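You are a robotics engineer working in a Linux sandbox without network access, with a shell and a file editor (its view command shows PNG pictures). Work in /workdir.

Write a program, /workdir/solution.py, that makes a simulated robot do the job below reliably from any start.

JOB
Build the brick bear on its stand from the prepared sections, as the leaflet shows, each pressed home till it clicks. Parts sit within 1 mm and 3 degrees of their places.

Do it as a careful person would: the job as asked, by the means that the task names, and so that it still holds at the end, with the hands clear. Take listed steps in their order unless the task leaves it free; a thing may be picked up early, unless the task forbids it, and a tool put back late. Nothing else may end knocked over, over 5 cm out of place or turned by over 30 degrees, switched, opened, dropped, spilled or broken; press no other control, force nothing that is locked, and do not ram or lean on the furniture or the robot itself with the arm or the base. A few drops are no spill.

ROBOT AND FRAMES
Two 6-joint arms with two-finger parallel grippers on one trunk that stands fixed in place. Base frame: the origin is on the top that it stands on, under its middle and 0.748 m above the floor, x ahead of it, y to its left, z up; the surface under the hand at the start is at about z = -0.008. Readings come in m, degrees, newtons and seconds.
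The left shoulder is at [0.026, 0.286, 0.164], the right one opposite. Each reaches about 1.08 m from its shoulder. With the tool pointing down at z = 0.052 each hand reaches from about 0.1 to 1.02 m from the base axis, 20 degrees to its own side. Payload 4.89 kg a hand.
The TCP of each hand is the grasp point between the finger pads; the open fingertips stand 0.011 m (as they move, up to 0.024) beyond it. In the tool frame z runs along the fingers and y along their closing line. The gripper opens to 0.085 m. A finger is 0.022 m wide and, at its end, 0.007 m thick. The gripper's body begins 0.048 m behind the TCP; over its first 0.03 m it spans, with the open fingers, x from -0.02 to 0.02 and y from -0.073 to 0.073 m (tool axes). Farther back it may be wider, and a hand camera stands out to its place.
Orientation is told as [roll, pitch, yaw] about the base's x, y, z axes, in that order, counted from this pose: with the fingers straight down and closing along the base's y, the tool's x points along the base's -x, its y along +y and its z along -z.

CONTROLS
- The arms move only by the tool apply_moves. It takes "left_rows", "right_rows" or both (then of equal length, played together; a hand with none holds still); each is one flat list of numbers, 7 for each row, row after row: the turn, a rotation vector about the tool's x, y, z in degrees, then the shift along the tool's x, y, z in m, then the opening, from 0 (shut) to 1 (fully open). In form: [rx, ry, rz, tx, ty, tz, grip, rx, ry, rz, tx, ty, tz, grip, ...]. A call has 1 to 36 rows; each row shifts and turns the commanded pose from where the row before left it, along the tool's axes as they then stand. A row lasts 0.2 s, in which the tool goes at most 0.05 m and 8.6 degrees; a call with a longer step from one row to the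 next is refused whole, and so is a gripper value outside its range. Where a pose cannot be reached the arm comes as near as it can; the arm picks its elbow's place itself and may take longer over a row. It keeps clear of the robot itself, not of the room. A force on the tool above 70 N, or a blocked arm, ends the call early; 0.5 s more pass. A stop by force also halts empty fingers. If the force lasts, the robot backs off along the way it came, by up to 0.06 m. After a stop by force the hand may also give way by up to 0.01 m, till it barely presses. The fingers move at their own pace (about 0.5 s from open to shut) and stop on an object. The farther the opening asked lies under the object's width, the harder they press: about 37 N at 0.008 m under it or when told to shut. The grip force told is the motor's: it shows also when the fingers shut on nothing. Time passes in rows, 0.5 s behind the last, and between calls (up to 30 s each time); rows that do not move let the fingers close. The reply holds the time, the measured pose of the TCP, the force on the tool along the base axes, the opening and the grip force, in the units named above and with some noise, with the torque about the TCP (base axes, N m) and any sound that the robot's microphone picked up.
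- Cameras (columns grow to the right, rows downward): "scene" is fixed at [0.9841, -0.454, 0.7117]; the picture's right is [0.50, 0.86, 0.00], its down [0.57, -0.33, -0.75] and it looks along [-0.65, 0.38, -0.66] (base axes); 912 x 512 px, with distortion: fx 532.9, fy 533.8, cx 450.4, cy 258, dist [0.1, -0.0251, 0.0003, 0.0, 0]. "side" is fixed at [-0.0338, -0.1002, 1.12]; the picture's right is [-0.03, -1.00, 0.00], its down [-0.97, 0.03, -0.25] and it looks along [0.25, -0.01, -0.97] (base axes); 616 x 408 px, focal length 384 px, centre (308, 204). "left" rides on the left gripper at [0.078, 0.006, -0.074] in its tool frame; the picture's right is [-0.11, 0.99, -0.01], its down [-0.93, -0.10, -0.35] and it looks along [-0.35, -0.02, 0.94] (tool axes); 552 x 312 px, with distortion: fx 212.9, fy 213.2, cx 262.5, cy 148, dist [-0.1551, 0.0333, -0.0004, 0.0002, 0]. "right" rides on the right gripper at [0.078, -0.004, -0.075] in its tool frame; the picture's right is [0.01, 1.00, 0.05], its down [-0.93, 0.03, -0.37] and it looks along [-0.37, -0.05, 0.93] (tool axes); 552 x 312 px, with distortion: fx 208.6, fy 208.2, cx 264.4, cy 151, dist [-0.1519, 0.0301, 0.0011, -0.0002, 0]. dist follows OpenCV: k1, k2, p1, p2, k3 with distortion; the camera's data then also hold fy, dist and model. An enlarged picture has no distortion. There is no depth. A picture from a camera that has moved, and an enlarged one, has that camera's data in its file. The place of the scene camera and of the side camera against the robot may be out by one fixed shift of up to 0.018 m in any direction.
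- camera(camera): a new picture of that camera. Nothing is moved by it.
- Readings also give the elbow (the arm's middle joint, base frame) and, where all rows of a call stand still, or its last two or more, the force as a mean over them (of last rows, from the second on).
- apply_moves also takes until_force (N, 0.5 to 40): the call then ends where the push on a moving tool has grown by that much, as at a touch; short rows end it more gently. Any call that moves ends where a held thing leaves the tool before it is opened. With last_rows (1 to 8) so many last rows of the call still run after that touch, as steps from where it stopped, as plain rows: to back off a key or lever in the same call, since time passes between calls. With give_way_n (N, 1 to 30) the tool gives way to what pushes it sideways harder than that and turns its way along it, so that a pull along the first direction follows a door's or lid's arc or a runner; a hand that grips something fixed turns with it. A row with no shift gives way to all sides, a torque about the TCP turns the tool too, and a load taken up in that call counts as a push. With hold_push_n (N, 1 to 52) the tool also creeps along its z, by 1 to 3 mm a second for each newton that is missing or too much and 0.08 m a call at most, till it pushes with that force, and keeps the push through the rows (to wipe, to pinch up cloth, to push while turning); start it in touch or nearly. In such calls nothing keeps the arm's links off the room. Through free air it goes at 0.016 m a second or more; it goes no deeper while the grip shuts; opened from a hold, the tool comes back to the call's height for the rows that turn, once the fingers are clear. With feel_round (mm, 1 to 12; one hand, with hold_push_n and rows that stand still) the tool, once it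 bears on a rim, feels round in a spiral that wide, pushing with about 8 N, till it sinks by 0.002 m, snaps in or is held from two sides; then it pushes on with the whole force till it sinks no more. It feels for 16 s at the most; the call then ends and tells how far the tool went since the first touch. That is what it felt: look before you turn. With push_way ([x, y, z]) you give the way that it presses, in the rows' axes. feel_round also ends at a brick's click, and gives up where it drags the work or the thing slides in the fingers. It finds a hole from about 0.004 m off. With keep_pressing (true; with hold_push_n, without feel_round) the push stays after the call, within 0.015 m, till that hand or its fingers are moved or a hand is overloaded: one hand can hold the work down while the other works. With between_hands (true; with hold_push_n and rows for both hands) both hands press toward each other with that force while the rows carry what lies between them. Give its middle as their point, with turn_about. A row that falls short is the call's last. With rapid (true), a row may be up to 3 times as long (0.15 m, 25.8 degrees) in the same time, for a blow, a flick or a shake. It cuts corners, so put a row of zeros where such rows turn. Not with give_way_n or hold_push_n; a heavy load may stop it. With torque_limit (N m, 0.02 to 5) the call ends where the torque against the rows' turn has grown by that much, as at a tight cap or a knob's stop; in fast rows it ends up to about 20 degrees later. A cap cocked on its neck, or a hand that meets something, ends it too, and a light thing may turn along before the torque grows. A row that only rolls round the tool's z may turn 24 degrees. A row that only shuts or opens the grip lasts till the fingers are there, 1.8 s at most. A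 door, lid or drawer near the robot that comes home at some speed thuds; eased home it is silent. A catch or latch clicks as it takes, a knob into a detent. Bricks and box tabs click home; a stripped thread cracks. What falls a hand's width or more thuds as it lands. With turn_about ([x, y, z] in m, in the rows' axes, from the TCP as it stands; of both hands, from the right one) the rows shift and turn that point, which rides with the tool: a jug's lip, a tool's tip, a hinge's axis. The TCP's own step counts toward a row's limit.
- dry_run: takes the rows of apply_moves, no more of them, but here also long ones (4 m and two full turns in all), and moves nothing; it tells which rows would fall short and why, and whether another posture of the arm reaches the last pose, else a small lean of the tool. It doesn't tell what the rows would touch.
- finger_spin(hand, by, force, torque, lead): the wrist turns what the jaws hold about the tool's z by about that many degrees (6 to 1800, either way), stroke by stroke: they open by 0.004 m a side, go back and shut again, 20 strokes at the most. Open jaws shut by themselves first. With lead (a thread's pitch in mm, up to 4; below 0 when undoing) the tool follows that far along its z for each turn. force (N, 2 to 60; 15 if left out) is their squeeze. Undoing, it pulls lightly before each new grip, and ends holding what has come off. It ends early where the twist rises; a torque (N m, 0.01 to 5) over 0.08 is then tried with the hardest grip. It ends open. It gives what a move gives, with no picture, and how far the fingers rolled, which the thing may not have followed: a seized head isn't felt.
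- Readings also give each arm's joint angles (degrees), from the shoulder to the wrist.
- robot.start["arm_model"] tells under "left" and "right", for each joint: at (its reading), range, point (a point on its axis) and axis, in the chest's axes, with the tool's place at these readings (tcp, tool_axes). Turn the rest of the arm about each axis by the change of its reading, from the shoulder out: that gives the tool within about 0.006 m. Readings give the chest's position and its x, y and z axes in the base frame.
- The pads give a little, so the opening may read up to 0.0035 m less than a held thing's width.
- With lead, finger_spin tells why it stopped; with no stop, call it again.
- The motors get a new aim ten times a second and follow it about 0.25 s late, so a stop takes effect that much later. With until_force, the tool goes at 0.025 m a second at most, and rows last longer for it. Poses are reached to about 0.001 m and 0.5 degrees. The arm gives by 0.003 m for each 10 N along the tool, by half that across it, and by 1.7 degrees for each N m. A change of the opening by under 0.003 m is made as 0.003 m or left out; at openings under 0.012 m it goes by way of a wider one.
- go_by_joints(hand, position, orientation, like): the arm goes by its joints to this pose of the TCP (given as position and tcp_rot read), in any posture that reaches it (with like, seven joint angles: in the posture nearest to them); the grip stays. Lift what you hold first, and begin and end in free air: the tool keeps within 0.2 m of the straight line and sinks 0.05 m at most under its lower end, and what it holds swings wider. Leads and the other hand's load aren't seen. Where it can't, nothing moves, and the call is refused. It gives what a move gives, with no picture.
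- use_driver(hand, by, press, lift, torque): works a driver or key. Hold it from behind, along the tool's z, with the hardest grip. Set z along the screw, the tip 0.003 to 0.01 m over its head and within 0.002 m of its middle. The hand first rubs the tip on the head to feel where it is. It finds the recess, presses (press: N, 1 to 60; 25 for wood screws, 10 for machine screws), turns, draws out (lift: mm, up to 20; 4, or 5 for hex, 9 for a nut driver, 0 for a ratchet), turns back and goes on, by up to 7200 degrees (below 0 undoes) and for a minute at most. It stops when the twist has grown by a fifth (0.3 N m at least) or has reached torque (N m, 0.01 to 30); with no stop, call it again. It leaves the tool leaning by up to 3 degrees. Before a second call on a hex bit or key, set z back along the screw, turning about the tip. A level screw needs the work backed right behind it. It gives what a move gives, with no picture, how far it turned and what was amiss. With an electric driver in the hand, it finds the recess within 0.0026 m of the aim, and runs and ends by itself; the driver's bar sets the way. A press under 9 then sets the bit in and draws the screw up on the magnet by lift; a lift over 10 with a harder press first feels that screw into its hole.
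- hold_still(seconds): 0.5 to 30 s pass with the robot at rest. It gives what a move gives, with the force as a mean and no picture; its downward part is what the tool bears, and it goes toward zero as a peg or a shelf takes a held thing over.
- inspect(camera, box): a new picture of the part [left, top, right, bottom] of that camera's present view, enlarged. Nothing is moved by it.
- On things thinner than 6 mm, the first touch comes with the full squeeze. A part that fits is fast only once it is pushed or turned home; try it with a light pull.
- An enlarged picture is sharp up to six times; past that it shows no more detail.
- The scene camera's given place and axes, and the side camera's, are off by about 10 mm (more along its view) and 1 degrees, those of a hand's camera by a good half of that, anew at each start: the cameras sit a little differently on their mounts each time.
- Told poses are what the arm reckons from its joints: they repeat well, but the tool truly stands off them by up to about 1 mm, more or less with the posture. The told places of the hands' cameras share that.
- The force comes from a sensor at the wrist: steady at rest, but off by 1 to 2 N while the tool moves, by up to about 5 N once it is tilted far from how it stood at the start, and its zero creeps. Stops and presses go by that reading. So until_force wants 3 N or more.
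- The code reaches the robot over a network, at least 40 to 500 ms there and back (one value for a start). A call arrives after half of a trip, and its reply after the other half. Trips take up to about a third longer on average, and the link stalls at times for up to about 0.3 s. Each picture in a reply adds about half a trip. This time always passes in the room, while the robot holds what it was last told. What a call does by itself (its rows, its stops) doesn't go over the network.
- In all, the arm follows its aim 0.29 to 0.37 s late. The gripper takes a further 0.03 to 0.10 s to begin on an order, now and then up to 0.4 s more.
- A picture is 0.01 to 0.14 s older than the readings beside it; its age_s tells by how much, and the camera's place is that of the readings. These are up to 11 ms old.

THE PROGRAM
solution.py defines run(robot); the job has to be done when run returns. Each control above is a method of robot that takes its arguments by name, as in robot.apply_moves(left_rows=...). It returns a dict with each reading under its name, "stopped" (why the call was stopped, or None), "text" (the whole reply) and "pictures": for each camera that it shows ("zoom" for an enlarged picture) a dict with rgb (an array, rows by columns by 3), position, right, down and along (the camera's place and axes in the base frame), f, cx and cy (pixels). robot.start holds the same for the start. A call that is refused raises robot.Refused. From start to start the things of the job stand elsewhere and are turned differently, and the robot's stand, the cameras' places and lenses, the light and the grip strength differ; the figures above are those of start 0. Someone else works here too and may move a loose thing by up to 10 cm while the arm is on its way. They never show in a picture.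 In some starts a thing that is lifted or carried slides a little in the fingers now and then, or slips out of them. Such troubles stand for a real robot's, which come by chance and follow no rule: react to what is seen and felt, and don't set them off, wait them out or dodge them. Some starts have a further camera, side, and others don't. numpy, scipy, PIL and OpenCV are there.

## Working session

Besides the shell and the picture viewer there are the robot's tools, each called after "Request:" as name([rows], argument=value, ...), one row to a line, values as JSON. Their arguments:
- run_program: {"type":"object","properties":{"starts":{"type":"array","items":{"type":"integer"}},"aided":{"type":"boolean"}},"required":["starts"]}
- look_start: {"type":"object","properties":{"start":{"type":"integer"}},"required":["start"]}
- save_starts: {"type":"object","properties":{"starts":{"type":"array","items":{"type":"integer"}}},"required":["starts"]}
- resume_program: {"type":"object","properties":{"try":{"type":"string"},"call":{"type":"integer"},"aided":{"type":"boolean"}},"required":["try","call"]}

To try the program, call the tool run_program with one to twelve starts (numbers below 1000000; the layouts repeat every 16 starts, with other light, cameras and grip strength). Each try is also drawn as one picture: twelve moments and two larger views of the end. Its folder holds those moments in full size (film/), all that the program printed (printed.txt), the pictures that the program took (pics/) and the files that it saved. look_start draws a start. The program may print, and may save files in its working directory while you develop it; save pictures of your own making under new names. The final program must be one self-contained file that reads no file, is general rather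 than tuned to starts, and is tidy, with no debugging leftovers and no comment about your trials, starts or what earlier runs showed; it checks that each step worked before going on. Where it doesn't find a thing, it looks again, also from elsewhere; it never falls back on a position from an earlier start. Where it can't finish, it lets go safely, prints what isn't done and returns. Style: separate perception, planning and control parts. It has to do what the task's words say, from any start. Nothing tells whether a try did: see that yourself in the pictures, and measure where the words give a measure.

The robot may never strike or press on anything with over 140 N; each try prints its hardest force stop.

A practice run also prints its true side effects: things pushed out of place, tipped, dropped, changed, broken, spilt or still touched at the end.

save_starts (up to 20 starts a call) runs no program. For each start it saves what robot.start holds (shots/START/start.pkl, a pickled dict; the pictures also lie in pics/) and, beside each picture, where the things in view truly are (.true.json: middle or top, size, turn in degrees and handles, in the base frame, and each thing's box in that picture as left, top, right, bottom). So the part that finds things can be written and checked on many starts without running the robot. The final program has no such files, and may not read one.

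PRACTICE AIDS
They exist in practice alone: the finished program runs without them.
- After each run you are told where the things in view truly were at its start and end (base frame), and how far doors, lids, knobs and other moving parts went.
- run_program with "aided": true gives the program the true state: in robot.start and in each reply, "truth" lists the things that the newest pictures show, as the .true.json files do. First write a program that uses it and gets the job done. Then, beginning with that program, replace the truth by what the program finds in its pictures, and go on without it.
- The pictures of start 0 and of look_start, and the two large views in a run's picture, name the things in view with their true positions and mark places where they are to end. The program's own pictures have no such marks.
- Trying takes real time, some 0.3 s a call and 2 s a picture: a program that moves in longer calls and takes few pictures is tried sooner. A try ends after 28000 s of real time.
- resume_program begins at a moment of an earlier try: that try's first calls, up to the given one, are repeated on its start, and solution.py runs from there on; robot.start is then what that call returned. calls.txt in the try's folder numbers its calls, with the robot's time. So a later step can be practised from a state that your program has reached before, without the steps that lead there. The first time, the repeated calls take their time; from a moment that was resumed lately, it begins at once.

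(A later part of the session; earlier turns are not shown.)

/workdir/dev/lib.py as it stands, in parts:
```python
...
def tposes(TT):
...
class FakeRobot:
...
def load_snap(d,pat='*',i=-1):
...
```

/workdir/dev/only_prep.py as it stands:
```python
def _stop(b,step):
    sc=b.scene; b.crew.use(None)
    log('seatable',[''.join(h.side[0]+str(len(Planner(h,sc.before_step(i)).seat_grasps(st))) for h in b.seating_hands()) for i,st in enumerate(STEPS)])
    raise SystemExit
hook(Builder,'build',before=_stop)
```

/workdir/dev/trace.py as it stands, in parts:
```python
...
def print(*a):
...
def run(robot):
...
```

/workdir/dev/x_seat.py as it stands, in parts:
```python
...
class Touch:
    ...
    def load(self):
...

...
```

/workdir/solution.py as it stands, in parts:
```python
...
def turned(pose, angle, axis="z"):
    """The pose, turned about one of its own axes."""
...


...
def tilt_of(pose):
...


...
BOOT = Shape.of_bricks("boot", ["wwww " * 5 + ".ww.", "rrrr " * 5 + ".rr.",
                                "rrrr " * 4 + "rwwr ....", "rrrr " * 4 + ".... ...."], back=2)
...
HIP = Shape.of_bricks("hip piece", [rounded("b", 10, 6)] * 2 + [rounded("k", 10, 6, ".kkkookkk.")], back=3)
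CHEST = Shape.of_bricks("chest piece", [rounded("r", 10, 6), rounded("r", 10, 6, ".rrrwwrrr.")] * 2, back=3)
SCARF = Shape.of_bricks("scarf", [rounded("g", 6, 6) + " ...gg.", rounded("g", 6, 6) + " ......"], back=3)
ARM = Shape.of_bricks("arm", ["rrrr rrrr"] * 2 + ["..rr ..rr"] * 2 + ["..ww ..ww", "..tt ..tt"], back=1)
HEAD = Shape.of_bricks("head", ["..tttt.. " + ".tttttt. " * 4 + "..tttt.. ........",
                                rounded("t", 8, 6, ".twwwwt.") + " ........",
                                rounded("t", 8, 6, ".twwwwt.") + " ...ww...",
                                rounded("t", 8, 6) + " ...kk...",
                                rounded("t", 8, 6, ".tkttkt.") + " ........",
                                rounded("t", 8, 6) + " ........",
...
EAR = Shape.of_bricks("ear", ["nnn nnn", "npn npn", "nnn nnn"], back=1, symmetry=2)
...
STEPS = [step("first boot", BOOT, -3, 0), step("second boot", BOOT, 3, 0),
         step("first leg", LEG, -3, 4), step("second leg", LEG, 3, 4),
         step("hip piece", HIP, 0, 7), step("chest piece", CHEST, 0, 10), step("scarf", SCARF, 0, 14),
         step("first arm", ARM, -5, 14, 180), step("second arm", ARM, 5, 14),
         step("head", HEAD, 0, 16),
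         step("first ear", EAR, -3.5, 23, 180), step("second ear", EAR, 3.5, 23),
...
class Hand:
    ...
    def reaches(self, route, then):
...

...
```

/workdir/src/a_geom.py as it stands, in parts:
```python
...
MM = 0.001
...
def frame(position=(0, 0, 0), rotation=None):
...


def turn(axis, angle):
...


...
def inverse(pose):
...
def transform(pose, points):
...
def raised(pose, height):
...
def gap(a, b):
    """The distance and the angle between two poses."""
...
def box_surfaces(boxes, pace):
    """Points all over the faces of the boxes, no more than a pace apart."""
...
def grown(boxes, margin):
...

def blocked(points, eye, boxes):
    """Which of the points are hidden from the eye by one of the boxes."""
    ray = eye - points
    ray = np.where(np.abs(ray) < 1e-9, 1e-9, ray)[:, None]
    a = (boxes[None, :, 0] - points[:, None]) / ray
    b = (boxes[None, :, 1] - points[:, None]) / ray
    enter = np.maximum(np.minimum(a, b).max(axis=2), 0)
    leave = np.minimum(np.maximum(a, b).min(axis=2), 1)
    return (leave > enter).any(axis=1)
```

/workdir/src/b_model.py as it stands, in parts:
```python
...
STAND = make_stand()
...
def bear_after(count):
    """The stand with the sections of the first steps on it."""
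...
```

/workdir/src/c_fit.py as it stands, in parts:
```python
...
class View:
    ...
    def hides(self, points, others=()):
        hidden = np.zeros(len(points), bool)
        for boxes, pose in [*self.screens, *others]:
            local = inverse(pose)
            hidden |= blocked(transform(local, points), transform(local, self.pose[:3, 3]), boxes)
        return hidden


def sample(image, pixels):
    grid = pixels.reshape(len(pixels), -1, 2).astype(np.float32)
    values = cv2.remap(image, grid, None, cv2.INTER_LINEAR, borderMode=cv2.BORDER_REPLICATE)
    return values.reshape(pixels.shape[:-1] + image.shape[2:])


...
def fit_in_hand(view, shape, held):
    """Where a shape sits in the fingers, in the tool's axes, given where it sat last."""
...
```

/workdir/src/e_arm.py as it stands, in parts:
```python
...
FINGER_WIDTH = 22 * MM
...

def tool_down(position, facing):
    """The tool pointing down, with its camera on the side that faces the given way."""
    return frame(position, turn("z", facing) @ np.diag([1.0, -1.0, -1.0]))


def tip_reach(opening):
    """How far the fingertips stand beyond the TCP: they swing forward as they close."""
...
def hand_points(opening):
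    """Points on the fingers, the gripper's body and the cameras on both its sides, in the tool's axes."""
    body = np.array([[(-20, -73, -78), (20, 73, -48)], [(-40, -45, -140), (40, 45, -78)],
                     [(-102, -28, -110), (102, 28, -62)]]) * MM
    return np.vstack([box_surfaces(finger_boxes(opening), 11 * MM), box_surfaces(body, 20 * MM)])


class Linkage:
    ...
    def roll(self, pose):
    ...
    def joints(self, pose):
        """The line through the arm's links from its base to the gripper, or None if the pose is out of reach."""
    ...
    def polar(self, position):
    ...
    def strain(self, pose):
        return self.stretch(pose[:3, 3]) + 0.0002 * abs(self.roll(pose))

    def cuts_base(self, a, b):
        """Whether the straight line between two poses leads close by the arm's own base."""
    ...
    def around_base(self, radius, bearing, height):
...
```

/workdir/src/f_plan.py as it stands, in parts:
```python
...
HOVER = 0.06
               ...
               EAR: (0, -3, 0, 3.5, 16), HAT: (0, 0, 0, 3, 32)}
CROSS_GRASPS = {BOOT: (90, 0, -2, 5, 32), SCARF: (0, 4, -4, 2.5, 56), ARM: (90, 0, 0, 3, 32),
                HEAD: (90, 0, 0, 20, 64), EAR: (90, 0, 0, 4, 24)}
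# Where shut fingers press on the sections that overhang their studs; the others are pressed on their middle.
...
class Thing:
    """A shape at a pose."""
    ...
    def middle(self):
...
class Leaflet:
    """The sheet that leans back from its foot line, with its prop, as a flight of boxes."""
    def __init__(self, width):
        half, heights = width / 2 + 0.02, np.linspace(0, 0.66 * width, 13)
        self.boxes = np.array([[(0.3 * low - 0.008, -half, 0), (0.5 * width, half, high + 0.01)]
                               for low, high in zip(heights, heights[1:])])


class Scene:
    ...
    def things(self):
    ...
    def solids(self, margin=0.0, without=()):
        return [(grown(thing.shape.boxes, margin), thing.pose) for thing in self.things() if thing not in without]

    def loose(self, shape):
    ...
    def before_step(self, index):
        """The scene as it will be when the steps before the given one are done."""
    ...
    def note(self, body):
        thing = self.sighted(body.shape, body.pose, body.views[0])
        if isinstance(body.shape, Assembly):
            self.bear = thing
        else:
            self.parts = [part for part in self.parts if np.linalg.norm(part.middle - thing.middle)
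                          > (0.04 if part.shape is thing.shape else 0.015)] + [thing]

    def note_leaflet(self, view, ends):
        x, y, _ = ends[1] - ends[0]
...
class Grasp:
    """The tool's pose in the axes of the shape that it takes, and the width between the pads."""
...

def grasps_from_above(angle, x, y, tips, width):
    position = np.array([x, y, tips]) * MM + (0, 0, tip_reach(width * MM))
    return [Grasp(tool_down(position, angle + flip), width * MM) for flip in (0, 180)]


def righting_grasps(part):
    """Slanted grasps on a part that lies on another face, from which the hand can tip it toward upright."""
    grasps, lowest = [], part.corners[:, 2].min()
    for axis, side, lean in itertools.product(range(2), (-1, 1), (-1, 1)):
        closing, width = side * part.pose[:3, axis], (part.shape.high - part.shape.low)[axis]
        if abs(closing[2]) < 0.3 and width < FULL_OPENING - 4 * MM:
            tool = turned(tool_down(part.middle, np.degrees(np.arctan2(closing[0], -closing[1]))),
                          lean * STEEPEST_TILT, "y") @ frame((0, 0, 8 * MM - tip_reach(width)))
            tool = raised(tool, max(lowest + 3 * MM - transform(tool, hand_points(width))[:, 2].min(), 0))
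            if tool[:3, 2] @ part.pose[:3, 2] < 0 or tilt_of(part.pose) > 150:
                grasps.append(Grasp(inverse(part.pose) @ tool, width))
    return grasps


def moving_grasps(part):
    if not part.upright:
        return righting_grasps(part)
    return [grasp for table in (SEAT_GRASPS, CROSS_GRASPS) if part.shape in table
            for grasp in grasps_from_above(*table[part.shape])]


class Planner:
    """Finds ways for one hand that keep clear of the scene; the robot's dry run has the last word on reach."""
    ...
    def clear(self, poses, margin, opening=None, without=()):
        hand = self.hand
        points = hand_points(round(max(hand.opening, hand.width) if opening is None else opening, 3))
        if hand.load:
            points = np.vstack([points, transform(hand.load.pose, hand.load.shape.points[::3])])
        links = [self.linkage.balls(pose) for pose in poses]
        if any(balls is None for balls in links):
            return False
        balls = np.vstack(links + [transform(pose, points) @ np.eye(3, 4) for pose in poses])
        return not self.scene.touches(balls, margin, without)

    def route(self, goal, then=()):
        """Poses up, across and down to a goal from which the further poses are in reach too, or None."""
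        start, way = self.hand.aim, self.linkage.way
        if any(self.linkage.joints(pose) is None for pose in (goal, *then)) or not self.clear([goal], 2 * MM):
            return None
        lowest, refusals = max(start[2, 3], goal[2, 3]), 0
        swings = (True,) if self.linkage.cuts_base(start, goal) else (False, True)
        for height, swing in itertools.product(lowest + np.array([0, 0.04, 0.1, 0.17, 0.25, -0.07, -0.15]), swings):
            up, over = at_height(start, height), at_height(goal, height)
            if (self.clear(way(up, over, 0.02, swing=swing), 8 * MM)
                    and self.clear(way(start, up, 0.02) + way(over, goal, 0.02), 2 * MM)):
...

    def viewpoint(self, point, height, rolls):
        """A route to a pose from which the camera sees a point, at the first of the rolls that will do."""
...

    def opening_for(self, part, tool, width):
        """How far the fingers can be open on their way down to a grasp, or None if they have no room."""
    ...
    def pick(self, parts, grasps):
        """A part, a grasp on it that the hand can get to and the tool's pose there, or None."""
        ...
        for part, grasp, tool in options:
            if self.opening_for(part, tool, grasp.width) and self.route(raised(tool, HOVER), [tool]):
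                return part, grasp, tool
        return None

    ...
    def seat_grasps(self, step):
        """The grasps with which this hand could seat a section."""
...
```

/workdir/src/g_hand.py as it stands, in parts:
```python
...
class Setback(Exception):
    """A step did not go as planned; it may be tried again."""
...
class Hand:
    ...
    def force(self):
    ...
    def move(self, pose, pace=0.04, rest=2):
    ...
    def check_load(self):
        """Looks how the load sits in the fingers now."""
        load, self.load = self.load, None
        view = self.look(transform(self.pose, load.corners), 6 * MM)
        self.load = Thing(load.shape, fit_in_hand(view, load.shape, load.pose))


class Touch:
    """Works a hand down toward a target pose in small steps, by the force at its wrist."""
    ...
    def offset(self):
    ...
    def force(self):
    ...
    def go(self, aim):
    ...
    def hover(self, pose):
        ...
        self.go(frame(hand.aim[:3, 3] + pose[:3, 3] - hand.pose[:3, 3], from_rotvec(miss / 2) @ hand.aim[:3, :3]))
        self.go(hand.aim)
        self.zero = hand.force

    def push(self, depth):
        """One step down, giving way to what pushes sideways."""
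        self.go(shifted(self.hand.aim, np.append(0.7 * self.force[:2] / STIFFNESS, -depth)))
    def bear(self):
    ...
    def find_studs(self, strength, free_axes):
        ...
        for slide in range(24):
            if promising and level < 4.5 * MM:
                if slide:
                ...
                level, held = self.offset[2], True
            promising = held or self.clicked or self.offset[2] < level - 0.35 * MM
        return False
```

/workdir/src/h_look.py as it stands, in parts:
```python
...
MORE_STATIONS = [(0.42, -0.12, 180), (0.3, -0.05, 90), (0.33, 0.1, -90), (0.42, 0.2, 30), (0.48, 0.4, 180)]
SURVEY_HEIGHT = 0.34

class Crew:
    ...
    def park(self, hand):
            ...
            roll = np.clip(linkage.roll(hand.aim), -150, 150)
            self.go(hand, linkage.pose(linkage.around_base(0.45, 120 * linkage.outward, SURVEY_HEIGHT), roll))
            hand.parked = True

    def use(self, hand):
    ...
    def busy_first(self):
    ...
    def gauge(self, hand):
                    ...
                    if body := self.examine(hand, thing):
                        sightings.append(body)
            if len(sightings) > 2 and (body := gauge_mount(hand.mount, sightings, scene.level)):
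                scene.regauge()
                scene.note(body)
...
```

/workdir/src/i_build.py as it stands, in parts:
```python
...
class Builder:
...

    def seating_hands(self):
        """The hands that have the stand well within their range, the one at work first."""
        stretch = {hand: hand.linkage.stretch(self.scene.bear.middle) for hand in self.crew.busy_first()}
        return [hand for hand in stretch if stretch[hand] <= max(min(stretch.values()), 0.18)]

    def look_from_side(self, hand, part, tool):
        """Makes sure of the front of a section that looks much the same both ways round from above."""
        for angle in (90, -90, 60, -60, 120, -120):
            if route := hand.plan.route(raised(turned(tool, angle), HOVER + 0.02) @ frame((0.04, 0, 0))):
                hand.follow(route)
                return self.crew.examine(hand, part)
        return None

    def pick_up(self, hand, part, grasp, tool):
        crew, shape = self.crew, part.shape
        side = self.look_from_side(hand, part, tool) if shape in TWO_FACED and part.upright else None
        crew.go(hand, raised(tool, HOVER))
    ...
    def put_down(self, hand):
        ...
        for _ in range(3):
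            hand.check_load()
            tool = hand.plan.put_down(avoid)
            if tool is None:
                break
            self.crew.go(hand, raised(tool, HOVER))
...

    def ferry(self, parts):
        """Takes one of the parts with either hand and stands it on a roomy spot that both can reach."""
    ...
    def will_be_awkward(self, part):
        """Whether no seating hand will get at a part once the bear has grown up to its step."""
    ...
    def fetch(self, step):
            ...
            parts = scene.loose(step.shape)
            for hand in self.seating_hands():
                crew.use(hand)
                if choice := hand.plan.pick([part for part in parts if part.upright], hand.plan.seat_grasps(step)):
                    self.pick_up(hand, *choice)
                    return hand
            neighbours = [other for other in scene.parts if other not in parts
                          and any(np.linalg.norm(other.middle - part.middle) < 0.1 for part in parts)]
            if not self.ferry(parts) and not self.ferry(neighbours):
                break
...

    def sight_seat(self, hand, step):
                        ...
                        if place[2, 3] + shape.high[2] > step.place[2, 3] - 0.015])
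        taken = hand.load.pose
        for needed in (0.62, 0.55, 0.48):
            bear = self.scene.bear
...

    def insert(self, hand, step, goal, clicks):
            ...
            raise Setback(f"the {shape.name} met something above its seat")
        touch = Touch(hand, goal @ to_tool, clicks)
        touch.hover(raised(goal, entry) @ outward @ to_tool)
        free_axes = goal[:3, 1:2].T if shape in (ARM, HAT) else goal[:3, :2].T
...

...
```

```bash
cd /workdir && cat > dev/ed.py <<'E'
def rep(p,*pairs):
    p='/workdir/src/'+p; s=open(p).read()
    for a,b in zip(pairs[::2],pairs[1::2]):
        if isinstance(a,tuple):
            i=s.index(a[0]); j=s.index(a[1],i); s=s[:i]+b+s[j:]
        else:
            assert s.count(a)==1,(a,s.count(a)); s=s.replace(a,b)
    open(p,'w').write(s)
E
python3 - <<'E'
exec(open('/workdir/dev/ed.py').read())
rep('e_arm.py',('''    """Points on the fingers, the gripper's body and''','''    return np.vstack([box_surfaces(finger'''),
'''    """Points on the fingers, the gripper's body and the camera, in the tool's axes."""
    body = np.array([[(-20, -70, -95), (20, 70, -48)], [(-40, -45, -150), (40, 45, -78)],
                     [(-62, -22, -125), (-40, 22, -78)], [(58, -26, -125), (106, 26, -68)]]) * MM
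''',
'''

def tool_down(''','''POST = np.array([[(-58, -58, 0), (58, 58, 70)], [(-170, -45, 0), (58, 45, 130)], [(-40, -35, 0), (25, 35, 1100)]]) * MM


def tool_down(''')
rep('f_plan.py','0.3 * low - 0.008','0.6 * low - 0.006','np.linspace(0, 0.66 * width, 13)','np.linspace(0, 0.67 * width, 21)',
'''CROSS_GRASPS = {BOOT: (90, 0, -2, 5, 32), SCARF: (0, 4, -4, 2.5, 56), ARM: (90, 0, 0, 3, 32),
                HEAD: (90, 0, 0, 20, 64), EAR: (90, 0, 0, 4, 24)}''','''CROSS_GRASPS = {BOOT: (90, 0, -2, 5, 32), HIP: (90, 0, 0, 4, 80), CHEST: (90, 0, 0, 4, 80), SCARF: (0, 4, -4, 2.5, 56),
                ARM: (90, 0, 0, 3, 32), HEAD: (90, 0, 0, 20, 64), EAR: (90, 0, 0, 4, 24)}''',
'''        return [(grown(thing.shape.boxes, margin), thing.pose) for thing in self.things() if thing not in without]
''','''        return [(grown(POST, margin), np.eye(4))] + [(grown(thing.shape.boxes, margin), thing.pose)
                                                     for thing in self.things() if thing not in without]
''',
'''    def viewpoint(self, point, height, rolls):''','''    def sees(self, pose, part):
        eye, corners = (pose @ self.hand.bracket)[:3, 3], part.corners
        return hidden(corners, eye, self.scene.solids(without=[part])).mean() < 0.25

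    def viewpoint(self, point, height, rolls):''',
'''            if self.opening_for(part, tool, grasp.width) and self.route(raised(tool, HOVER), [tool]):
''','''            above = raised(tool, HOVER)
            if self.opening_for(part, tool, grasp.width) and self.sees(above, part) and self.route(above, [tool]):
''')
rep('a_geom.py',('def blocked(','    return (leave > enter)'),'''def hidden(points, eye, solids):
    """Which of the points are hidden from the eye by one of the solids, each given as (boxes, pose)."""
    result = np.zeros(len(points), bool)
    for boxes, pose in solids:
        local = transform(inverse(pose), points)[:, None]
        ray = transform(inverse(pose), eye) - local
        ray = np.where(np.abs(ray) < 1e-9, 1e-9, ray)
        a, b = (boxes[:, 0] - local) / ray, (boxes[:, 1] - local) / ray
        enter = np.maximum(np.minimum(a, b).max(axis=2), 0)
        leave = np.minimum(np.maximum(a, b).min(axis=2), 1)
        result |= (leave > enter).any(axis=1)
''','    return (leave > enter).any(axis=1)','    return result')
rep('c_fit.py',('        hidden = np.zeros(len(points), bool)','\n\ndef sample'),'''        return hidden(points, self.pose[:3, 3], [*self.screens, *others])
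''')
rep('g_hand.py','''        self.go(hand.aim)
        self.zero = hand.force
''','''        self.go(hand.aim)
        if self.force[2] > 2.5:
            raise Setback("something was felt too early")
        self.zero = hand.force
''','''        hand = self.hand
        hand.move(pose, 0.01)
''','''        hand = self.hand
        self.go(hand.aim)
        self.zero = hand.force
        hand.move(pose, 0.01)
''','''            if promising and level < 4.5 * MM:''','''            if self.clicked or promising and level < 4.5 * MM:''',
'''promising = held or self.clicked or self.offset[2] < level - 0.35 * MM
        return False''','''promising = held or self.offset[2] < level - 0.35 * MM
        return self.clicked''',
'''        """Looks how the load sits in the fingers now."""''','''        """Looks how the load sits in the fingers now, and tells whether it has stayed where it was."""''',
'''fit_in_hand(view, load.shape, load.pose))
''','''fit_in_hand(view, load.shape, load.pose))
        distance, angle = gap(load.pose, self.load.pose)
        return distance < 1.8 * MM and angle < 2.5
''')
rep('h_look.py','''                        sightings.append(body)
''','''                        sightings.append(body)
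                        thing = scene.note(body)
''')
rep('f_plan.py','''else 0.015)] + [thing]
''','''else 0.015)] + [thing]
        return thing
''')
rep('i_build.py',('    def seating_hands','    def look_from_side'),'''    def seating_hands(self):
        """The hands that have the stand well within their range, the one at work first."""
        stretch = {hand: hand.linkage.stretch(self.scene.bear.middle) for hand in self.crew.busy_first()}
        return [hand for hand in stretch if stretch[hand] <= max(min(stretch.values()), 0.18)]

    def seaters(self, step):
        """Brings in each hand that can seat a section, with its grasps; one at full stretch only if no other can."""
        handy, found = self.seating_hands(), False
        for hand in dict.fromkeys(handy + self.crew.hands):
            if hand in handy or not found:
                self.crew.use(hand)
                if grasps := hand.plan.seat_grasps(step):
                    found = True
                    yield hand, grasps

''','''            for hand in self.seating_hands():
                crew.use(hand)
                if choice := hand.plan.pick([part for part in parts if part.upright], hand.plan.seat_grasps(step)):
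                    self.pick_up(hand, *choice)
                    return hand
''','''            hand = None
            for hand, grasps in self.seaters(step):
                if choice := hand.plan.pick([part for part in parts if part.upright], grasps):
                    self.pick_up(hand, *choice)
                    return hand
''','''            if not self.ferry(parts) and not self.ferry(neighbours):''','''            if not hand or not (self.ferry(parts) or self.ferry(neighbours)):''',
'''        taken = hand.load.pose
''','',
'''            hand.check_load()
            distance, angle = gap(taken, hand.load.pose)
            if distance > 1.8 * MM or angle > 2.5:
''','''            if not hand.check_load():
''',
'''        touch = Touch(hand, goal @ to_tool, clicks)
''','''        if not hand.check_load():
            raise Setback(f"the {shape.name} slid in the fingers")
        touch = Touch(hand, goal @ to_tool, clicks)
''')
E
cat src/*.py dev/trace.py > solution.py && python3 - <<'E'
exec(open('/workdir/dev/lib.py').read())
for d in('025_start0','025_start7','025_start11','025_start4'):
    b=load_snap(d,i=0); t=time.time()
    print(d,[(p.shape.name,np.round(p.middle[:2],2).tolist()) for p in b.scene.parts if b.will_be_awkward(p)],[''.join(h.side[0]+str(len(Planner(h,b.scene.before_step(i)).seat_grasps(st))) for h in b.crew.hands) for i,st in enumerate(STEPS)],time.time()-t)
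E
```

```text
025_start0 [('scarf', [0.19, -0.33]), ('leg', [0.26, -0.3]), ('leg', [0.1, -0.0])] ['l2r2', 'l2r2', 'l2r2', 'l2r2', 'l2r2', 'l2r2', 'l2r2', 'l2r2', 'l2r2', 'l2r2', 'l2r2', 'l2r2', 'l2r2'] 8.274834632873535
025_start7 [('arm', [0.26, 0.45])] ['l2r2', 'l2r2', 'l2r2', 'l2r2', 'l2r2', 'l2r2', 'l2r2', 'l2r2', 'l2r2', 'l2r2', 'l2r2', 'l2r2', 'l2r2'] 4.153454065322876
025_start11 [('arm', [0.24, 0.38])] ['l0r2', 'l0r2', 'l1r2', 'l0r2', 'l1r2', 'l0r2', 'l0r1', 'l0r2', 'l0r2', 'l0r2', 'l0r2', 'l0r2', 'l0r2'] 8.166839599609375
025_start4 [] ['l1r1', 'l2r1', 'l1r1', 'l1r1', 'l1r1', 'l1r1', 'l1r2', 'l1r1', 'l1r1', 'l1r1', 'l1r1', 'l1r1', 'l1r1'] 7.264307022094727
```

```bash
cd /workdir && cat >> dev/lib.py <<'E'
def truth_builder(n):
    import json
    T={}
    for f in glob.glob(f'/workdir/shots/{n}/pics/*.true.json'):
        J=json.load(open(f)); J=J if isinstance(J,list) else J.get('things',J)
        for t in J: T[(t['name'],tuple(t['centre']))]=t
    b=Builder(FakeRobot(n)); sc=b.scene
    for s,p,t in tposes(list(T.values())):
        if s is STAND: sc.bear=Thing(bear_after(0),p); sc.level=p[2,3]
        else: sc.parts.append(Thing(s,p))
    t=[t for t in T.values() if 'leaflet' in t['name']][0]; w,d,h=t['size']
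    sc.leaflet=Thing(Leaflet(w),frame((*t['centre'][:2],t['foot_top_z'][0]),turn('z',t['yaw']+90))@frame((-d/2,0,0)))
    for h in b.crew.hands: h.aim=h.linkage.pose(h.linkage.around_base(0.45,120*h.linkage.outward,SURVEY_HEIGHT),0); h.parked=True
    return b
E
python3 - <<'E'
exec(open('/workdir/dev/lib.py').read())
b=truth_builder(0)
for h in b.crew.hands: print(h.linkage.offsets*1000,h.linkage.upper,h.linkage.fore,h.linkage.knuckle,h.linkage.tool); print((h.linkage.joints(h.aim)*1000).astype(int).tolist())
for n in range(16):
    b=truth_builder(n); out=[]
    for p in b.scene.parts+[b.scene.bear]:
        r=[h.linkage.polar(p.middle)[0] for h in b.crew.hands]
        if min(r)<0.23 or np.hypot(*p.middle[:2])<0.16: out.append('%s(%.2f,%.2f)r%.2f/%.2f'%(p.shape.name[:5],*p.middle[:2],*r))
    print(n,len(b.scene.parts),' '.join(out))
E
```

```text
[   0.   -138.   -138.     -7.     -6.95 -134.02 -134.04] 0.42508144221992106 0.39202588916421843 0.10000639000000003 0.24203645000000001
[[59, 420, 164], [153, 521, 164], [199, 479, 584], [110, 382, 584], [-177, 648, 582], [-91, 741, 582], [-165, 809, 582], [-165, 809, 480]]
[  0.   137.97 137.97   7.03   6.98 134.03 134.05] 0.42499157515332614 0.39206686641196525 0.10006336 0.24198451000000007
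[[59, -420, 164], [153, -521, 164], [199, -479, 584], [110, -382, 584], [-177, -648, 581], [-91, -741, 581], [-165, -809, 581], [-165, -809, 480]]
0 13 boot(0.14,0.27)r0.17/0.70 leg(0.10,-0.00)r0.42/0.42 scarf(0.19,-0.33)r0.76/0.16 hat(0.07,-0.26)r0.68/0.16
1 13 boot(0.24,0.37)r0.19/0.81
2 13 
3 13 hip p(0.18,-0.39)r0.82/0.12 chest(0.25,0.34)r0.21/0.78 ear(0.14,-0.30)r0.72/0.15
4 13 scarf(0.28,-0.41)r0.86/0.22 ear(0.12,0.29)r0.14/0.71
5 13 
6 13 boot(0.13,0.26)r0.18/0.68 leg(0.19,-0.33)r0.76/0.16
7 13 arm(0.26,0.45)r0.20/0.89
8 13 scarf(0.11,-0.29)r0.71/0.14
9 13 arm(0.15,0.29)r0.16/0.72 hat(0.21,0.34)r0.17/0.78
10 13 boot(0.25,0.46)r0.19/0.90
11 13 arm(0.24,0.38)r0.19/0.82 bear(0.12,0.24)r0.19/0.66
12 13 boot(0.19,-0.25)r0.69/0.21 leg(0.22,0.35)r0.17/0.79 arm(0.13,0.05)r0.37/0.48 hat(0.12,0.25)r0.18/0.67
13 13 leg(0.04,-0.25)r0.67/0.17 arm(0.25,-0.40)r0.84/0.19 head(0.04,0.13)r0.29/0.55
14 13 head(0.20,0.31)r0.18/0.74
15 13 scarf(0.23,-0.44)r0.88/0.18 arm(0.23,0.30)r0.21/0.74 ear(0.13,-0.24)r0.67/0.19
```

```bash
cd /workdir && python3 - <<'E'
exec(open('/workdir/dev/ed.py').read())
rep('f_plan.py',('    def route(self, goal','    def sees('),'''    def ladder(self, pose):
        """A pose and those straight above it, as far up as the way is free."""
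        rungs = [pose]
        for height in (0.04, 0.1, 0.17, 0.25, 0.34):
            if pose[2, 3] + height > 0.5 or not self.clear(self.linkage.way(rungs[-1], raised(pose, height), 0.02), MM):
                break
            rungs.append(raised(pose, height))
        return rungs

    def route(self, goal, then=()):
        """Poses up, across and down to a goal from which the further poses are in reach too, or None."""
        start, way = self.hand.aim, self.linkage.way
        if any(self.linkage.joints(pose) is None for pose in (goal, *then)) or not self.clear([goal], 2 * MM):
            return None
        swings = (True,) if self.linkage.cuts_base(start, goal) else (False, True)
        crossings = sorted(itertools.product(self.ladder(start), self.ladder(goal), swings),
                           key=lambda crossing: crossing[0][2, 3] ** 2 + crossing[1][2, 3] ** 2)
        refused = []
        for margin, (up, over, swing) in itertools.product((18 * MM, 6 * MM), crossings):
            if (over[2, 3], swing) not in refused and self.clear(way(up, over, 0.02, swing=swing), margin):
                poses = way(start, up) + way(up, over, swing=swing) + way(over, goal)
                if self.hand.reaches(poses, list(then)):
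                    return poses
                refused.append((over[2, 3], swing))
                if len(refused) == 5:
                    break
        return None

''',
('def grasps_from_above','def righting_grasps'),'''def grasps_from_above(angle, x, y, tips, width, leans=(0,)):
    grasps = []
    for flip, lean in itertools.product((0, 180), leans):
        position = np.array([x, y, tips]) * MM + (0, 0, FINGER_WIDTH / 2 * abs(np.sin(np.radians(lean))))
        tool = turned(tool_down(position, angle + flip), lean, "y") @ frame((0, 0, -tip_reach(width * MM)))
        grasps.append(Grasp(tool, width * MM))
    return grasps


''','grasps_from_above(*table[part.shape])]','grasps_from_above(*table[part.shape], leans=(0, 18, -18, 35, -35))]')
rep('e_arm.py','+ 0.0002 * abs(self.roll(pose))','+ 0.0002 * abs(self.roll(pose)) + 0.01 * (180 - tilt_of(pose))')
rep('h_look.py','linkage.around_base(0.45, 120 * linkage.outward, SURVEY_HEIGHT)','linkage.around_base(0.3, 135 * linkage.outward, PARK_HEIGHT)','SURVEY_HEIGHT = 0.34','SURVEY_HEIGHT, PARK_HEIGHT = 0.34, 0.55')
E
cat src/*.py dev/trace.py dev/only_prep.py > solution.py && python3 - <<'E'
exec(open('/workdir/dev/lib.py').read())
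import cProfile,pstats
def f(ns):
  for n in ns:
    b=truth_builder(n); t=time.time(); A=[p for p in b.scene.parts if b.will_be_awkward(p)]
    def how(h,p):
        c=h.plan.pick([p],moving_grasps(p)); return c and round(180-tilt_of(c[2]))
    print(n,[h.side[0] for h in b.seating_hands()],[(p.shape.name,np.round(p.middle[:2],2).tolist(),[how(h,p) for h in b.crew.hands]) for p in A],round(time.time()-t))
cProfile.run('f([3])','/tmp/prof'); pstats.Stats('/tmp/prof').sort_stats('cumtime').print_stats('src',9)
E
```

```text
3 ['l'] [('hip piece', [0.18, -0.39], [None, 35]), ('chest piece', [0.25, 0.34], [18, 18]), ('ear', [0.14, -0.3], [18, 35])] 20
Mon Jan  4 18:11:47 2027    /tmp/prof

         23296329 function calls (23295899 primitive calls) in 19.808 seconds

   Ordered by: cumulative time
   List reduced from 327 to 82 due to restriction <'src'>
   List reduced from 82 to 9 due to restriction <9>

   ncalls  tottime  percall  cumtime  percall filename:lineno(function)
       43    0.016    0.000   19.392    0.451 /workdir/src/f_plan.py:203(route)
       19    0.001    0.000   12.410    0.653 /workdir/src/f_plan.py:240(pick)
      661    0.108    0.000   11.798    0.018 /workdir/src/f_plan.py:183(clear)
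       13    0.000    0.000   10.074    0.775 /workdir/src/i_build.py:104(will_be_awkward)
       26    0.000    0.000   10.068    0.387 /workdir/src/i_build.py:108(<genexpr>)
      518    0.028    0.000    7.808    0.015 /workdir/src/e_arm.py:119(way)
    26411    0.131    0.000    7.453    0.000 /workdir/src/e_arm.py:110(between)
    22168    0.368    0.000    7.418    0.000 /workdir/src/e_arm.py:83(balls)
       13    0.001    0.000    7.357    0.566 /workdir/src/f_plan.py:258(seat_grasps)
```

Request:
run_program(starts=[0,3,7,8,10,12,13,15])

```text
start 0: the program ran to its end; ended at 376 s after 288 calls; force stops 0; side effects: none; picture: runs/027_start0/film.png
truly, at the start (base frame, m): weighted stand middle [0.253, -0.107, 0.001], turned -91.0 degrees; brick bear boot middle [0.292, -0.001, 0.005], turned 31.0 degrees; brick bear boot middle [0.141, 0.273, 0.005], turned -129.0 degrees; brick bear leg middle [0.099, -0.002, 0.002], turned -150.0 degrees; brick bear leg middle [0.256, -0.298, 0.002], turned -48.0 degrees; brick bear hip piece middle [0.52, -0.386, 0.002], turned 130.0 degrees; brick bear chest piece middle [0.425, 0.262, 0.005], turned -111.0 degrees; brick bear scarf middle [0.186, -0.328, -0.001], turned -162.0 degrees; brick bear arm middle [0.156, -0.191, 0.011], turned -95.0 degrees; brick bear arm middle [0.412, -0.174, 0.011], turned -149.0 degrees; brick bear head middle [0.406, 0.061, 0.015], turned -105.0 degrees; brick bear ear middle [0.244, 0.053, 0.001], turned 119.0 degrees; brick bear ear middle [0.285, -0.238, 0.001], turned -129.0 degrees; brick bear hat middle [0.072, -0.263, 0.005], turned -34.0 degrees; leaflet middle [0.574, -0.025, 0.118], turned -92.0 degrees
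truly, at the end (base frame, m): weighted stand middle [0.253, -0.107, 0.001], turned -91.0 degrees; brick bear boot middle [0.292, -0.001, 0.005], turned 31.0 degrees; brick bear boot middle [0.141, 0.273, 0.005], turned -129.0 degrees; brick bear leg middle [0.32, 0.199, 0.002], turned -90.0 degrees; brick bear leg middle [0.219, 0.14, 0.002], turned 90.0 degrees; brick bear hip piece middle [0.52, -0.386, 0.002], turned 130.0 degrees; brick bear chest piece middle [0.425, 0.262, 0.005], turned -111.0 degrees; brick bear scarf middle [0.32, 0.1, -0.001], turned -91.0 degrees; brick bear arm middle [0.156, -0.191, 0.011], turned -95.0 degrees; brick bear arm middle [0.412, -0.174, 0.011], turned -149.0 degrees; brick bear head middle [0.406, 0.061, 0.015], turned -105.0 degrees; brick bear ear middle [0.244, 0.053, 0.001], turned 119.0 degrees; brick bear ear middle [0.285, -0.238, 0.001], turned -129.0 degrees; brick bear hat middle [0.072, -0.263, 0.005], turned -34.0 degrees
Setback: the fingers did not close well on the scarf.
Setback: the fingers did not close well on the scarf.
Setback: the fingers did not close well on the scarf.
Setback: the fingers did not close well on the scarf.

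start 3: the program ran to its end; ended at 265 s after 201 calls; force stops 0; side effects: none; picture: runs/027_start3/film.png
truly, at the start (base frame, m): weighted stand middle [0.191, -0.125, 0.0], turned 169.0 degrees; brick bear boot middle [0.172, -0.21, 0.004], turned 83.0 degrees; brick bear boot middle [0.392, -0.057, 0.004], turned 53.0 degrees; brick bear leg middle [0.386, -0.204, 0.001], turned 23.0 degrees; brick bear leg middle [0.277, 0.052, 0.001], turned 12.0 degrees; brick bear hip piece middle [0.182, -0.393, 0.001], turned -173.0 degrees; brick bear chest piece middle [0.25, 0.34, 0.004], turned -100.0 degrees; brick bear scarf middle [0.436, 0.284, -0.002], turned 6.0 degrees; brick bear arm middle [0.435, -0.018, 0.01], turned 91.0 degrees; brick bear arm middle [0.369, 0.01, 0.01], turned 7.0 degrees; brick bear head middle [0.468, 0.162, 0.014], turned -71.0 degrees; brick bear ear middle [0.143, -0.3, 0.0], turned -156.0 degrees; brick bear ear middle [0.329, -0.113, 0.0], turned 111.0 degrees; brick bear hat middle [0.214, 0.034, 0.004], turned -64.0 degrees; leaflet middle [0.64, -0.125, 0.119], turned -91.0 degrees
truly, at the end (base frame, m): weighted stand middle [0.191, -0.125, 0.0], turned 169.0 degrees; brick bear boot middle [0.172, -0.21, 0.004], turned 83.0 degrees; brick bear boot middle [0.392, -0.057, 0.004], turned 53.0 degrees; brick bear leg middle [0.386, -0.204, 0.001], turned 23.0 degrees; brick bear leg middle [0.277, 0.052, 0.001], turned 12.0 degrees; brick bear hip piece middle [0.182, -0.393, 0.001], turned -173.0 degrees; brick bear chest piece middle [0.36, 0.1, 0.004], turned -179.0 degrees; brick bear scarf middle [0.436, 0.284, -0.002], turned 6.0 degrees; brick bear arm middle [0.435, -0.018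, 0.01], turned 91.0 degrees; brick bear arm middle [0.369, 0.01, 0.01], turned 7.0 degrees; brick bear head middle [0.468, 0.162, 0.014], turned -71.0 degrees; brick bear ear middle [0.143, -0.3, 0.0], turned -156.0 degrees; brick bear ear middle [0.329, -0.113, 0.0], turned 111.0 degrees; brick bear hat middle [0.214, 0.034, 0.004], turned -64.0 degrees
Setback: the hip piece is not where it was.
Setback: the right arm has no free way.
Setback: the right arm has no free way.
Setback: the right arm has no free way.
Setback: the right arm has no free way.
Setback: the right arm has no free way.
Setback: the right arm has no free way.
Setback: the right arm has no free way.
Setback: the right arm has no free way.
Giving up: there were too many setbacks in a row.
Setback: the right arm has no free way.
Setback: the right arm has no free way.
Setback: the right arm has no free way.
Setback: the right arm has no free way.
Setback: the right arm has no free way.
Setback: the right arm has no free way.
Setback: the right arm has no free way.
Setback: the right arm has no free way.
Giving up: there were too many setbacks in a row.
Not done: first boot, second boot, first leg, second leg, hip piece, chest piece, scarf, first arm, second arm

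start 7: the program ran to its end; ended at 197 s after 180 calls; force stops 0; side effects: none; picture: runs/027_start7/film.png
truly, at the start (base frame, m): weighted stand middle [0.318, 0.004, 0.005], turned -103.0 degrees; brick bear boot middle [0.217, 0.172, 0.009], turned 62.0 degrees; brick bear boot middle [0.393, 0.238, 0.009], turned 8.0 degrees; brick bear leg middle [0.338, 0.352, 0.006], turned -145.0 degrees; brick bear leg middle [0.438, -0.152, 0.006], turned -23.0 degrees; brick bear hip piece middle [0.309, -0.29, 0.006], turned -47.0 degrees; brick bear chest piece middle [0.503, 0.141, 0.009], turned -67.0 degrees; brick bear scarf middle [0.251, -0.138, 0.003], turned 43.0 degrees; brick bear arm middle [0.256, 0.449, 0.015], turned -103.0 degrees; brick bear arm middle [0.281, 0.169, 0.015], turned 144.0 degrees; brick bear head middle [0.44, -0.036, 0.019], turned 125.0 degrees; brick bear ear middle [0.429, 0.082, 0.005], turned -3.0 degrees; brick bear ear middle [0.514, -0.276, 0.005], turned 21.0 degrees; brick bear hat middle [0.347, -0.178, 0.009], turned -81.0 degrees; leaflet middle [0.656, -0.01, 0.125], turned -93.0 degrees
truly, at the end (base frame, m): weighted stand middle [0.318, 0.004, 0.005], turned -103.0 degrees; brick bear boot middle [0.217, 0.172, 0.009], turned 62.0 degrees; brick bear boot middle [0.393, 0.238, 0.009], turned 8.0 degrees; brick bear leg middle [0.338, 0.352, 0.006], turned -145.0 degrees; brick bear leg middle [0.438, -0.152, 0.006], turned -23.0 degrees; brick bear hip piece middle [0.309, -0.29, 0.006], turned -47.0 degrees; brick bear chest piece middle [0.503, 0.141, 0.009], turned -67.0 degrees; brick bear scarf middle [0.251, -0.138, 0.003], turned 43.0 degrees; brick bear arm middle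 [0.2, -0.22, 0.015], turned 0.0 degrees; brick bear arm middle [0.281, 0.169, 0.015], turned 144.0 degrees; brick bear head middle [0.44, -0.036, 0.019], turned 125.0 degrees; brick bear ear middle [0.429, 0.082, 0.005], turned -3.0 degrees; brick bear ear middle [0.514, -0.276, 0.005], turned 21.0 degrees; brick bear hat middle [0.347, -0.178, 0.009], turned -81.0 degrees

start 8: the program ran to its end; ended at 220 s after 145 calls; force stops 0; side effects: none; picture: runs/027_start8/film.png
truly, at the start (base frame, m): weighted stand middle [0.183, -0.139, 0.0], turned 130.0 degrees; brick bear boot middle [0.525, 0.272, 0.005], turned 91.0 degrees; brick bear boot middle [0.342, -0.198, 0.005], turned 27.0 degrees; brick bear leg middle [0.298, 0.232, 0.002], turned 3.0 degrees; brick bear leg middle [0.378, 0.058, 0.002], turned 39.0 degrees; brick bear hip piece middle [0.485, -0.214, 0.002], turned -80.0 degrees; brick bear chest piece middle [0.264, 0.053, 0.005], turned -158.0 degrees; brick bear scarf middle [0.113, -0.289, -0.002], turned -57.0 degrees; brick bear arm middle [0.299, -0.139, 0.01], turned 20.0 degrees; brick bear arm middle [0.17, -0.023, 0.01], turned -34.0 degrees; brick bear head middle [0.357, 0.15, 0.014], turned 95.0 degrees; brick bear ear middle [0.323, -0.361, 0.001], turned 65.0 degrees; brick bear ear middle [0.377, -0.136, 0.001], turned 67.0 degrees; brick bear hat middle [0.458, -0.329, 0.004], turned 146.0 degrees; leaflet middle [0.678, -0.116, 0.131], turned -89.0 degrees
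truly, at the end (base frame, m): weighted stand middle [0.183, -0.139, 0.0], turned 130.0 degrees; brick bear boot middle [0.525, 0.272, 0.005], turned 91.0 degrees; brick bear boot middle [0.342, -0.198, 0.005], turned 27.0 degrees; brick bear leg middle [0.298, 0.232, 0.002], turned 3.0 degrees; brick bear leg middle [0.378, 0.058, 0.002], turned 39.0 degrees; brick bear hip piece middle [0.485, -0.214, 0.002], turned -80.0 degrees; brick bear chest piece middle [0.264, 0.053, 0.005], turned -158.0 degrees; brick bear scarf middle [0.113, -0.289, -0.002], turned -57.0 degrees; brick bear arm middle [0.299, -0.139, 0.01], turned 20.0 degrees; brick bear arm middle [0.17, -0.023, 0.01], turned -34.0 degrees; brick bear head middle [0.357, 0.15, 0.014], turned 95.0 degrees; brick bear ear middle [0.44, -0.019, 0.001], turned 0.0 degrees; brick bear ear middle [0.377, -0.136, 0.001], turned 67.0 degrees; brick bear hat middle [0.341, -0.04, 0.004], turned 90.0 degrees

start 10: the program ran to its end; ended at 258 s after 185 calls; force stops 0; side effects: none; picture: runs/027_start10/film.png
truly, at the start (base frame, m): weighted stand middle [0.35, 0.216, 0.004], turned -159.0 degrees; brick bear boot middle [0.411, 0.041, 0.008], turned 174.0 degrees; brick bear boot middle [0.25, 0.463, 0.008], turned -176.0 degrees; brick bear leg middle [0.327, -0.004, 0.005], turned 0.0 degrees; brick bear leg middle [0.244, 0.166, 0.005], turned 169.0 degrees; brick bear hip piece middle [0.201, 0.038, 0.005], turned -77.0 degrees; brick bear chest piece middle [0.395, -0.084, 0.008], turned -93.0 degrees; brick bear scarf middle [0.437, -0.197, 0.002], turned -172.0 degrees; brick bear arm middle [0.323, 0.357, 0.014], turned 161.0 degrees; brick bear arm middle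 [0.277, 0.057, 0.014], turned -144.0 degrees; brick bear head middle [0.074, 0.154, 0.018], turned -37.0 degrees; brick bear ear middle [0.317, 0.111, 0.004], turned 90.0 degrees; brick bear ear middle [0.345, -0.278, 0.004], turned -124.0 degrees; brick bear hat middle [0.465, 0.151, 0.008], turned -174.0 degrees; leaflet middle [0.632, 0.109, 0.129], turned -96.0 degrees
truly, at the end (base frame, m): weighted stand middle [0.35, 0.216, 0.004], turned -159.0 degrees; brick bear boot middle [0.411, 0.041, 0.008], turned 174.0 degrees; brick bear boot middle [0.301, -0.099, 0.008], turned -90.0 degrees; brick bear leg middle [0.327, -0.004, 0.005], turned 0.0 degrees; brick bear leg middle [0.244, 0.166, 0.005], turned 169.0 degrees; brick bear hip piece middle [0.201, 0.038, 0.005], turned -77.0 degrees; brick bear chest piece middle [0.395, -0.084, 0.008], turned -93.0 degrees; brick bear scarf middle [0.437, -0.197, 0.002], turned -172.0 degrees; brick bear arm middle [0.323, 0.357, 0.014], turned 161.0 degrees; brick bear arm middle [0.277, 0.057, 0.014], turned -144.0 degrees; brick bear head middle [0.074, 0.154, 0.018], turned -37.0 degrees; brick bear ear middle [0.317, 0.111, 0.004], turned 90.0 degrees; brick bear ear middle [0.345, -0.278, 0.004], turned -124.0 degrees; brick bear hat middle [0.465, 0.151, 0.008], turned -174.0 degrees

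start 12: the program ran to its end; ended at 223 s after 185 calls; force stops 0; side effects: none; picture: runs/027_start12/film.png
truly, at the start (base frame, m): weighted stand middle [0.293, 0.008, 0.008], turned 98.0 degrees; brick bear boot middle [0.192, -0.254, 0.013], turned -41.0 degrees; brick bear boot middle [0.365, -0.163, 0.013], turned -14.0 degrees; brick bear leg middle [0.357, 0.356, 0.01], turned 33.0 degrees; brick bear leg middle [0.218, 0.352, 0.01], turned 25.0 degrees; brick bear hip piece middle [0.412, 0.022, 0.01], turned -44.0 degrees; brick bear chest piece middle [0.276, -0.148, 0.013], turned 125.0 degrees; brick bear scarf middle [0.467, 0.184, 0.007], turned -54.0 degrees; brick bear arm middle [0.515, 0.335, 0.019], turned 164.0 degrees; brick bear arm middle [0.127, 0.053, 0.019], turned -136.0 degrees; brick bear head middle [0.325, 0.285, 0.023], turned -7.0 degrees; brick bear ear middle [0.289, 0.15, 0.009], turned 114.0 degrees; brick bear ear middle [0.413, -0.3, 0.009], turned 121.0 degrees; brick bear hat middle [0.123, 0.25, 0.012], turned -149.0 degrees; leaflet middle [0.638, 0.054, 0.14], turned -93.0 degrees
truly, at the end (base frame, m): weighted stand middle [0.293, 0.008, 0.008], turned 98.0 degrees; brick bear boot middle [0.192, -0.254, 0.013], turned -41.0 degrees; brick bear boot middle [0.365, -0.163, 0.013], turned -14.0 degrees; brick bear leg middle [0.357, 0.356, 0.01], turned 33.0 degrees; brick bear leg middle [0.359, 0.18, 0.01], turned 0.0 degrees; brick bear hip piece middle [0.412, 0.022, 0.01], turned -44.0 degrees; brick bear chest piece middle [0.276, -0.148, 0.013], turned 125.0 degrees; brick bear scarf middle [0.467, 0.184, 0.007], turned -54.0 degrees; brick bear arm middle [0.515,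 0.335, 0.019], turned 164.0 degrees; brick bear arm middle [0.127, 0.053, 0.019], turned -136.0 degrees; brick bear head middle [0.325, 0.285, 0.023], turned -7.0 degrees; brick bear ear middle [0.289, 0.15, 0.009], turned 114.0 degrees; brick bear ear middle [0.413, -0.3, 0.009], turned 121.0 degrees; brick bear hat middle [0.123, 0.25, 0.012], turned -149.0 degrees

start 13: the program ran to its end; ended at 326 s after 181 calls; force stops 0; side effects: none; picture: runs/027_start13/film.png
truly, at the start (base frame, m): weighted stand middle [0.388, -0.263, 0.006], turned -163.0 degrees; brick bear boot middle [0.242, 0.037, 0.011], turned -98.0 degrees; brick bear boot middle [0.395, 0.177, 0.011], turned 37.0 degrees; brick bear leg middle [0.037, -0.251, 0.008], turned 26.0 degrees; brick bear leg middle [0.226, -0.146, 0.008], turned -25.0 degrees; brick bear hip piece middle [0.393, 0.263, 0.008], turned -94.0 degrees; brick bear chest piece middle [0.398, -0.058, 0.011], turned 121.0 degrees; brick bear scarf middle [0.318, 0.01, 0.005], turned 125.0 degrees; brick bear arm middle [0.253, -0.396, 0.017], turned 77.0 degrees; brick bear arm middle [0.21, -0.043, 0.017], turned 120.0 degrees; brick bear head middle [0.039, 0.129, 0.021], turned 28.0 degrees; brick bear ear middle [0.152, 0.152, 0.007], turned 9.0 degrees; brick bear ear middle [0.291, 0.31, 0.007], turned 108.0 degrees; brick bear hat middle [0.215, 0.219, 0.01], turned 2.0 degrees; leaflet middle [0.569, 0.088, 0.121], turned -84.0 degrees
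truly, at the end (base frame, m): weighted stand middle [0.388, -0.263, 0.006], turned -163.0 degrees; brick bear boot middle [0.242, 0.037, 0.011], turned -98.0 degrees; brick bear boot middle [0.395, 0.177, 0.011], turned 37.0 degrees; brick bear leg middle [0.32, -0.122, 0.008], turned 0.0 degrees; brick bear leg middle [0.226, -0.146, 0.008], turned -25.0 degrees; brick bear hip piece middle [0.393, 0.263, 0.008], turned -94.0 degrees; brick bear chest piece middle [0.398, -0.058, 0.011], turned 121.0 degrees; brick bear scarf middle [0.318, 0.01, 0.005], turned 125.0 degrees; brick bear arm middle [0.22, 0.119, 0.017], turned 0.0 degrees; brick bear arm middle [0.21, -0.043, 0.017], turned 120.0 degrees; brick bear head middle [0.321, 0.12, 0.021], turned 90.0 degrees; brick bear ear middle [0.152, 0.152, 0.007], turned 9.0 degrees; brick bear ear middle [0.291, 0.31, 0.007], turned 108.0 degrees; brick bear hat middle [0.215, 0.219, 0.01], turned 2.0 degrees
Setback: the head lies otherwise than was planned for.

start 15: the program ran to its end; ended at 270 s after 174 calls; force stops 0; side effects: none; picture: runs/027_start15/film.png
truly, at the start (base frame, m): weighted stand middle [0.315, -0.236, 0.008], turned 89.0 degrees; brick bear boot middle [0.386, 0.27, 0.013], turned 13.0 degrees; brick bear boot middle [0.3, -0.073, 0.013], turned 164.0 degrees; brick bear leg middle [0.32, 0.109, 0.01], turned -71.0 degrees; brick bear leg middle [0.268, 0.018, 0.01], turned 153.0 degrees; brick bear hip piece middle [0.183, 0.049, 0.01], turned -75.0 degrees; brick bear chest piece middle [0.458, 0.135, 0.013], turned -22.0 degrees; brick bear scarf middle [0.234, -0.444, 0.006], turned 28.0 degrees; brick bear arm middle [0.232, 0.3, 0.018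], turned -19.0 degrees; brick bear arm middle [0.31, 0.35, 0.018], turned 68.0 degrees; brick bear head middle [0.398, -0.023, 0.022], turned -48.0 degrees; brick bear ear middle [0.127, -0.243, 0.009], turned 65.0 degrees; brick bear ear middle [0.169, -0.209, 0.009], turned -141.0 degrees; brick bear hat middle [0.444, -0.216, 0.012], turned -19.0 degrees; leaflet middle [0.598, -0.124, 0.128], turned -90.0 degrees
truly, at the end (base frame, m): weighted stand middle [0.315, -0.236, 0.008], turned 89.0 degrees; brick bear boot middle [0.386, 0.27, 0.013], turned 13.0 degrees; brick bear boot middle [0.3, -0.073, 0.013], turned 164.0 degrees; brick bear leg middle [0.32, 0.109, 0.01], turned -71.0 degrees; brick bear leg middle [0.268, 0.018, 0.01], turned 153.0 degrees; brick bear hip piece middle [0.183, 0.049, 0.01], turned -75.0 degrees; brick bear chest piece middle [0.458, 0.135, 0.013], turned -22.0 degrees; brick bear scarf middle [0.241, 0.161, 0.006], turned 90.0 degrees; brick bear arm middle [0.2, -0.059, 0.018], turned 0.0 degrees; brick bear arm middle [0.31, 0.35, 0.018], turned 68.0 degrees; brick bear head middle [0.398, -0.023, 0.022], turned -48.0 degrees; brick bear ear middle [0.127, -0.243, 0.009], turned 65.0 degrees; brick bear ear middle [0.169, -0.209, 0.009], turned -141.0 degrees; brick bear hat middle [0.444, -0.216, 0.012], turned -19.0 degrees
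```

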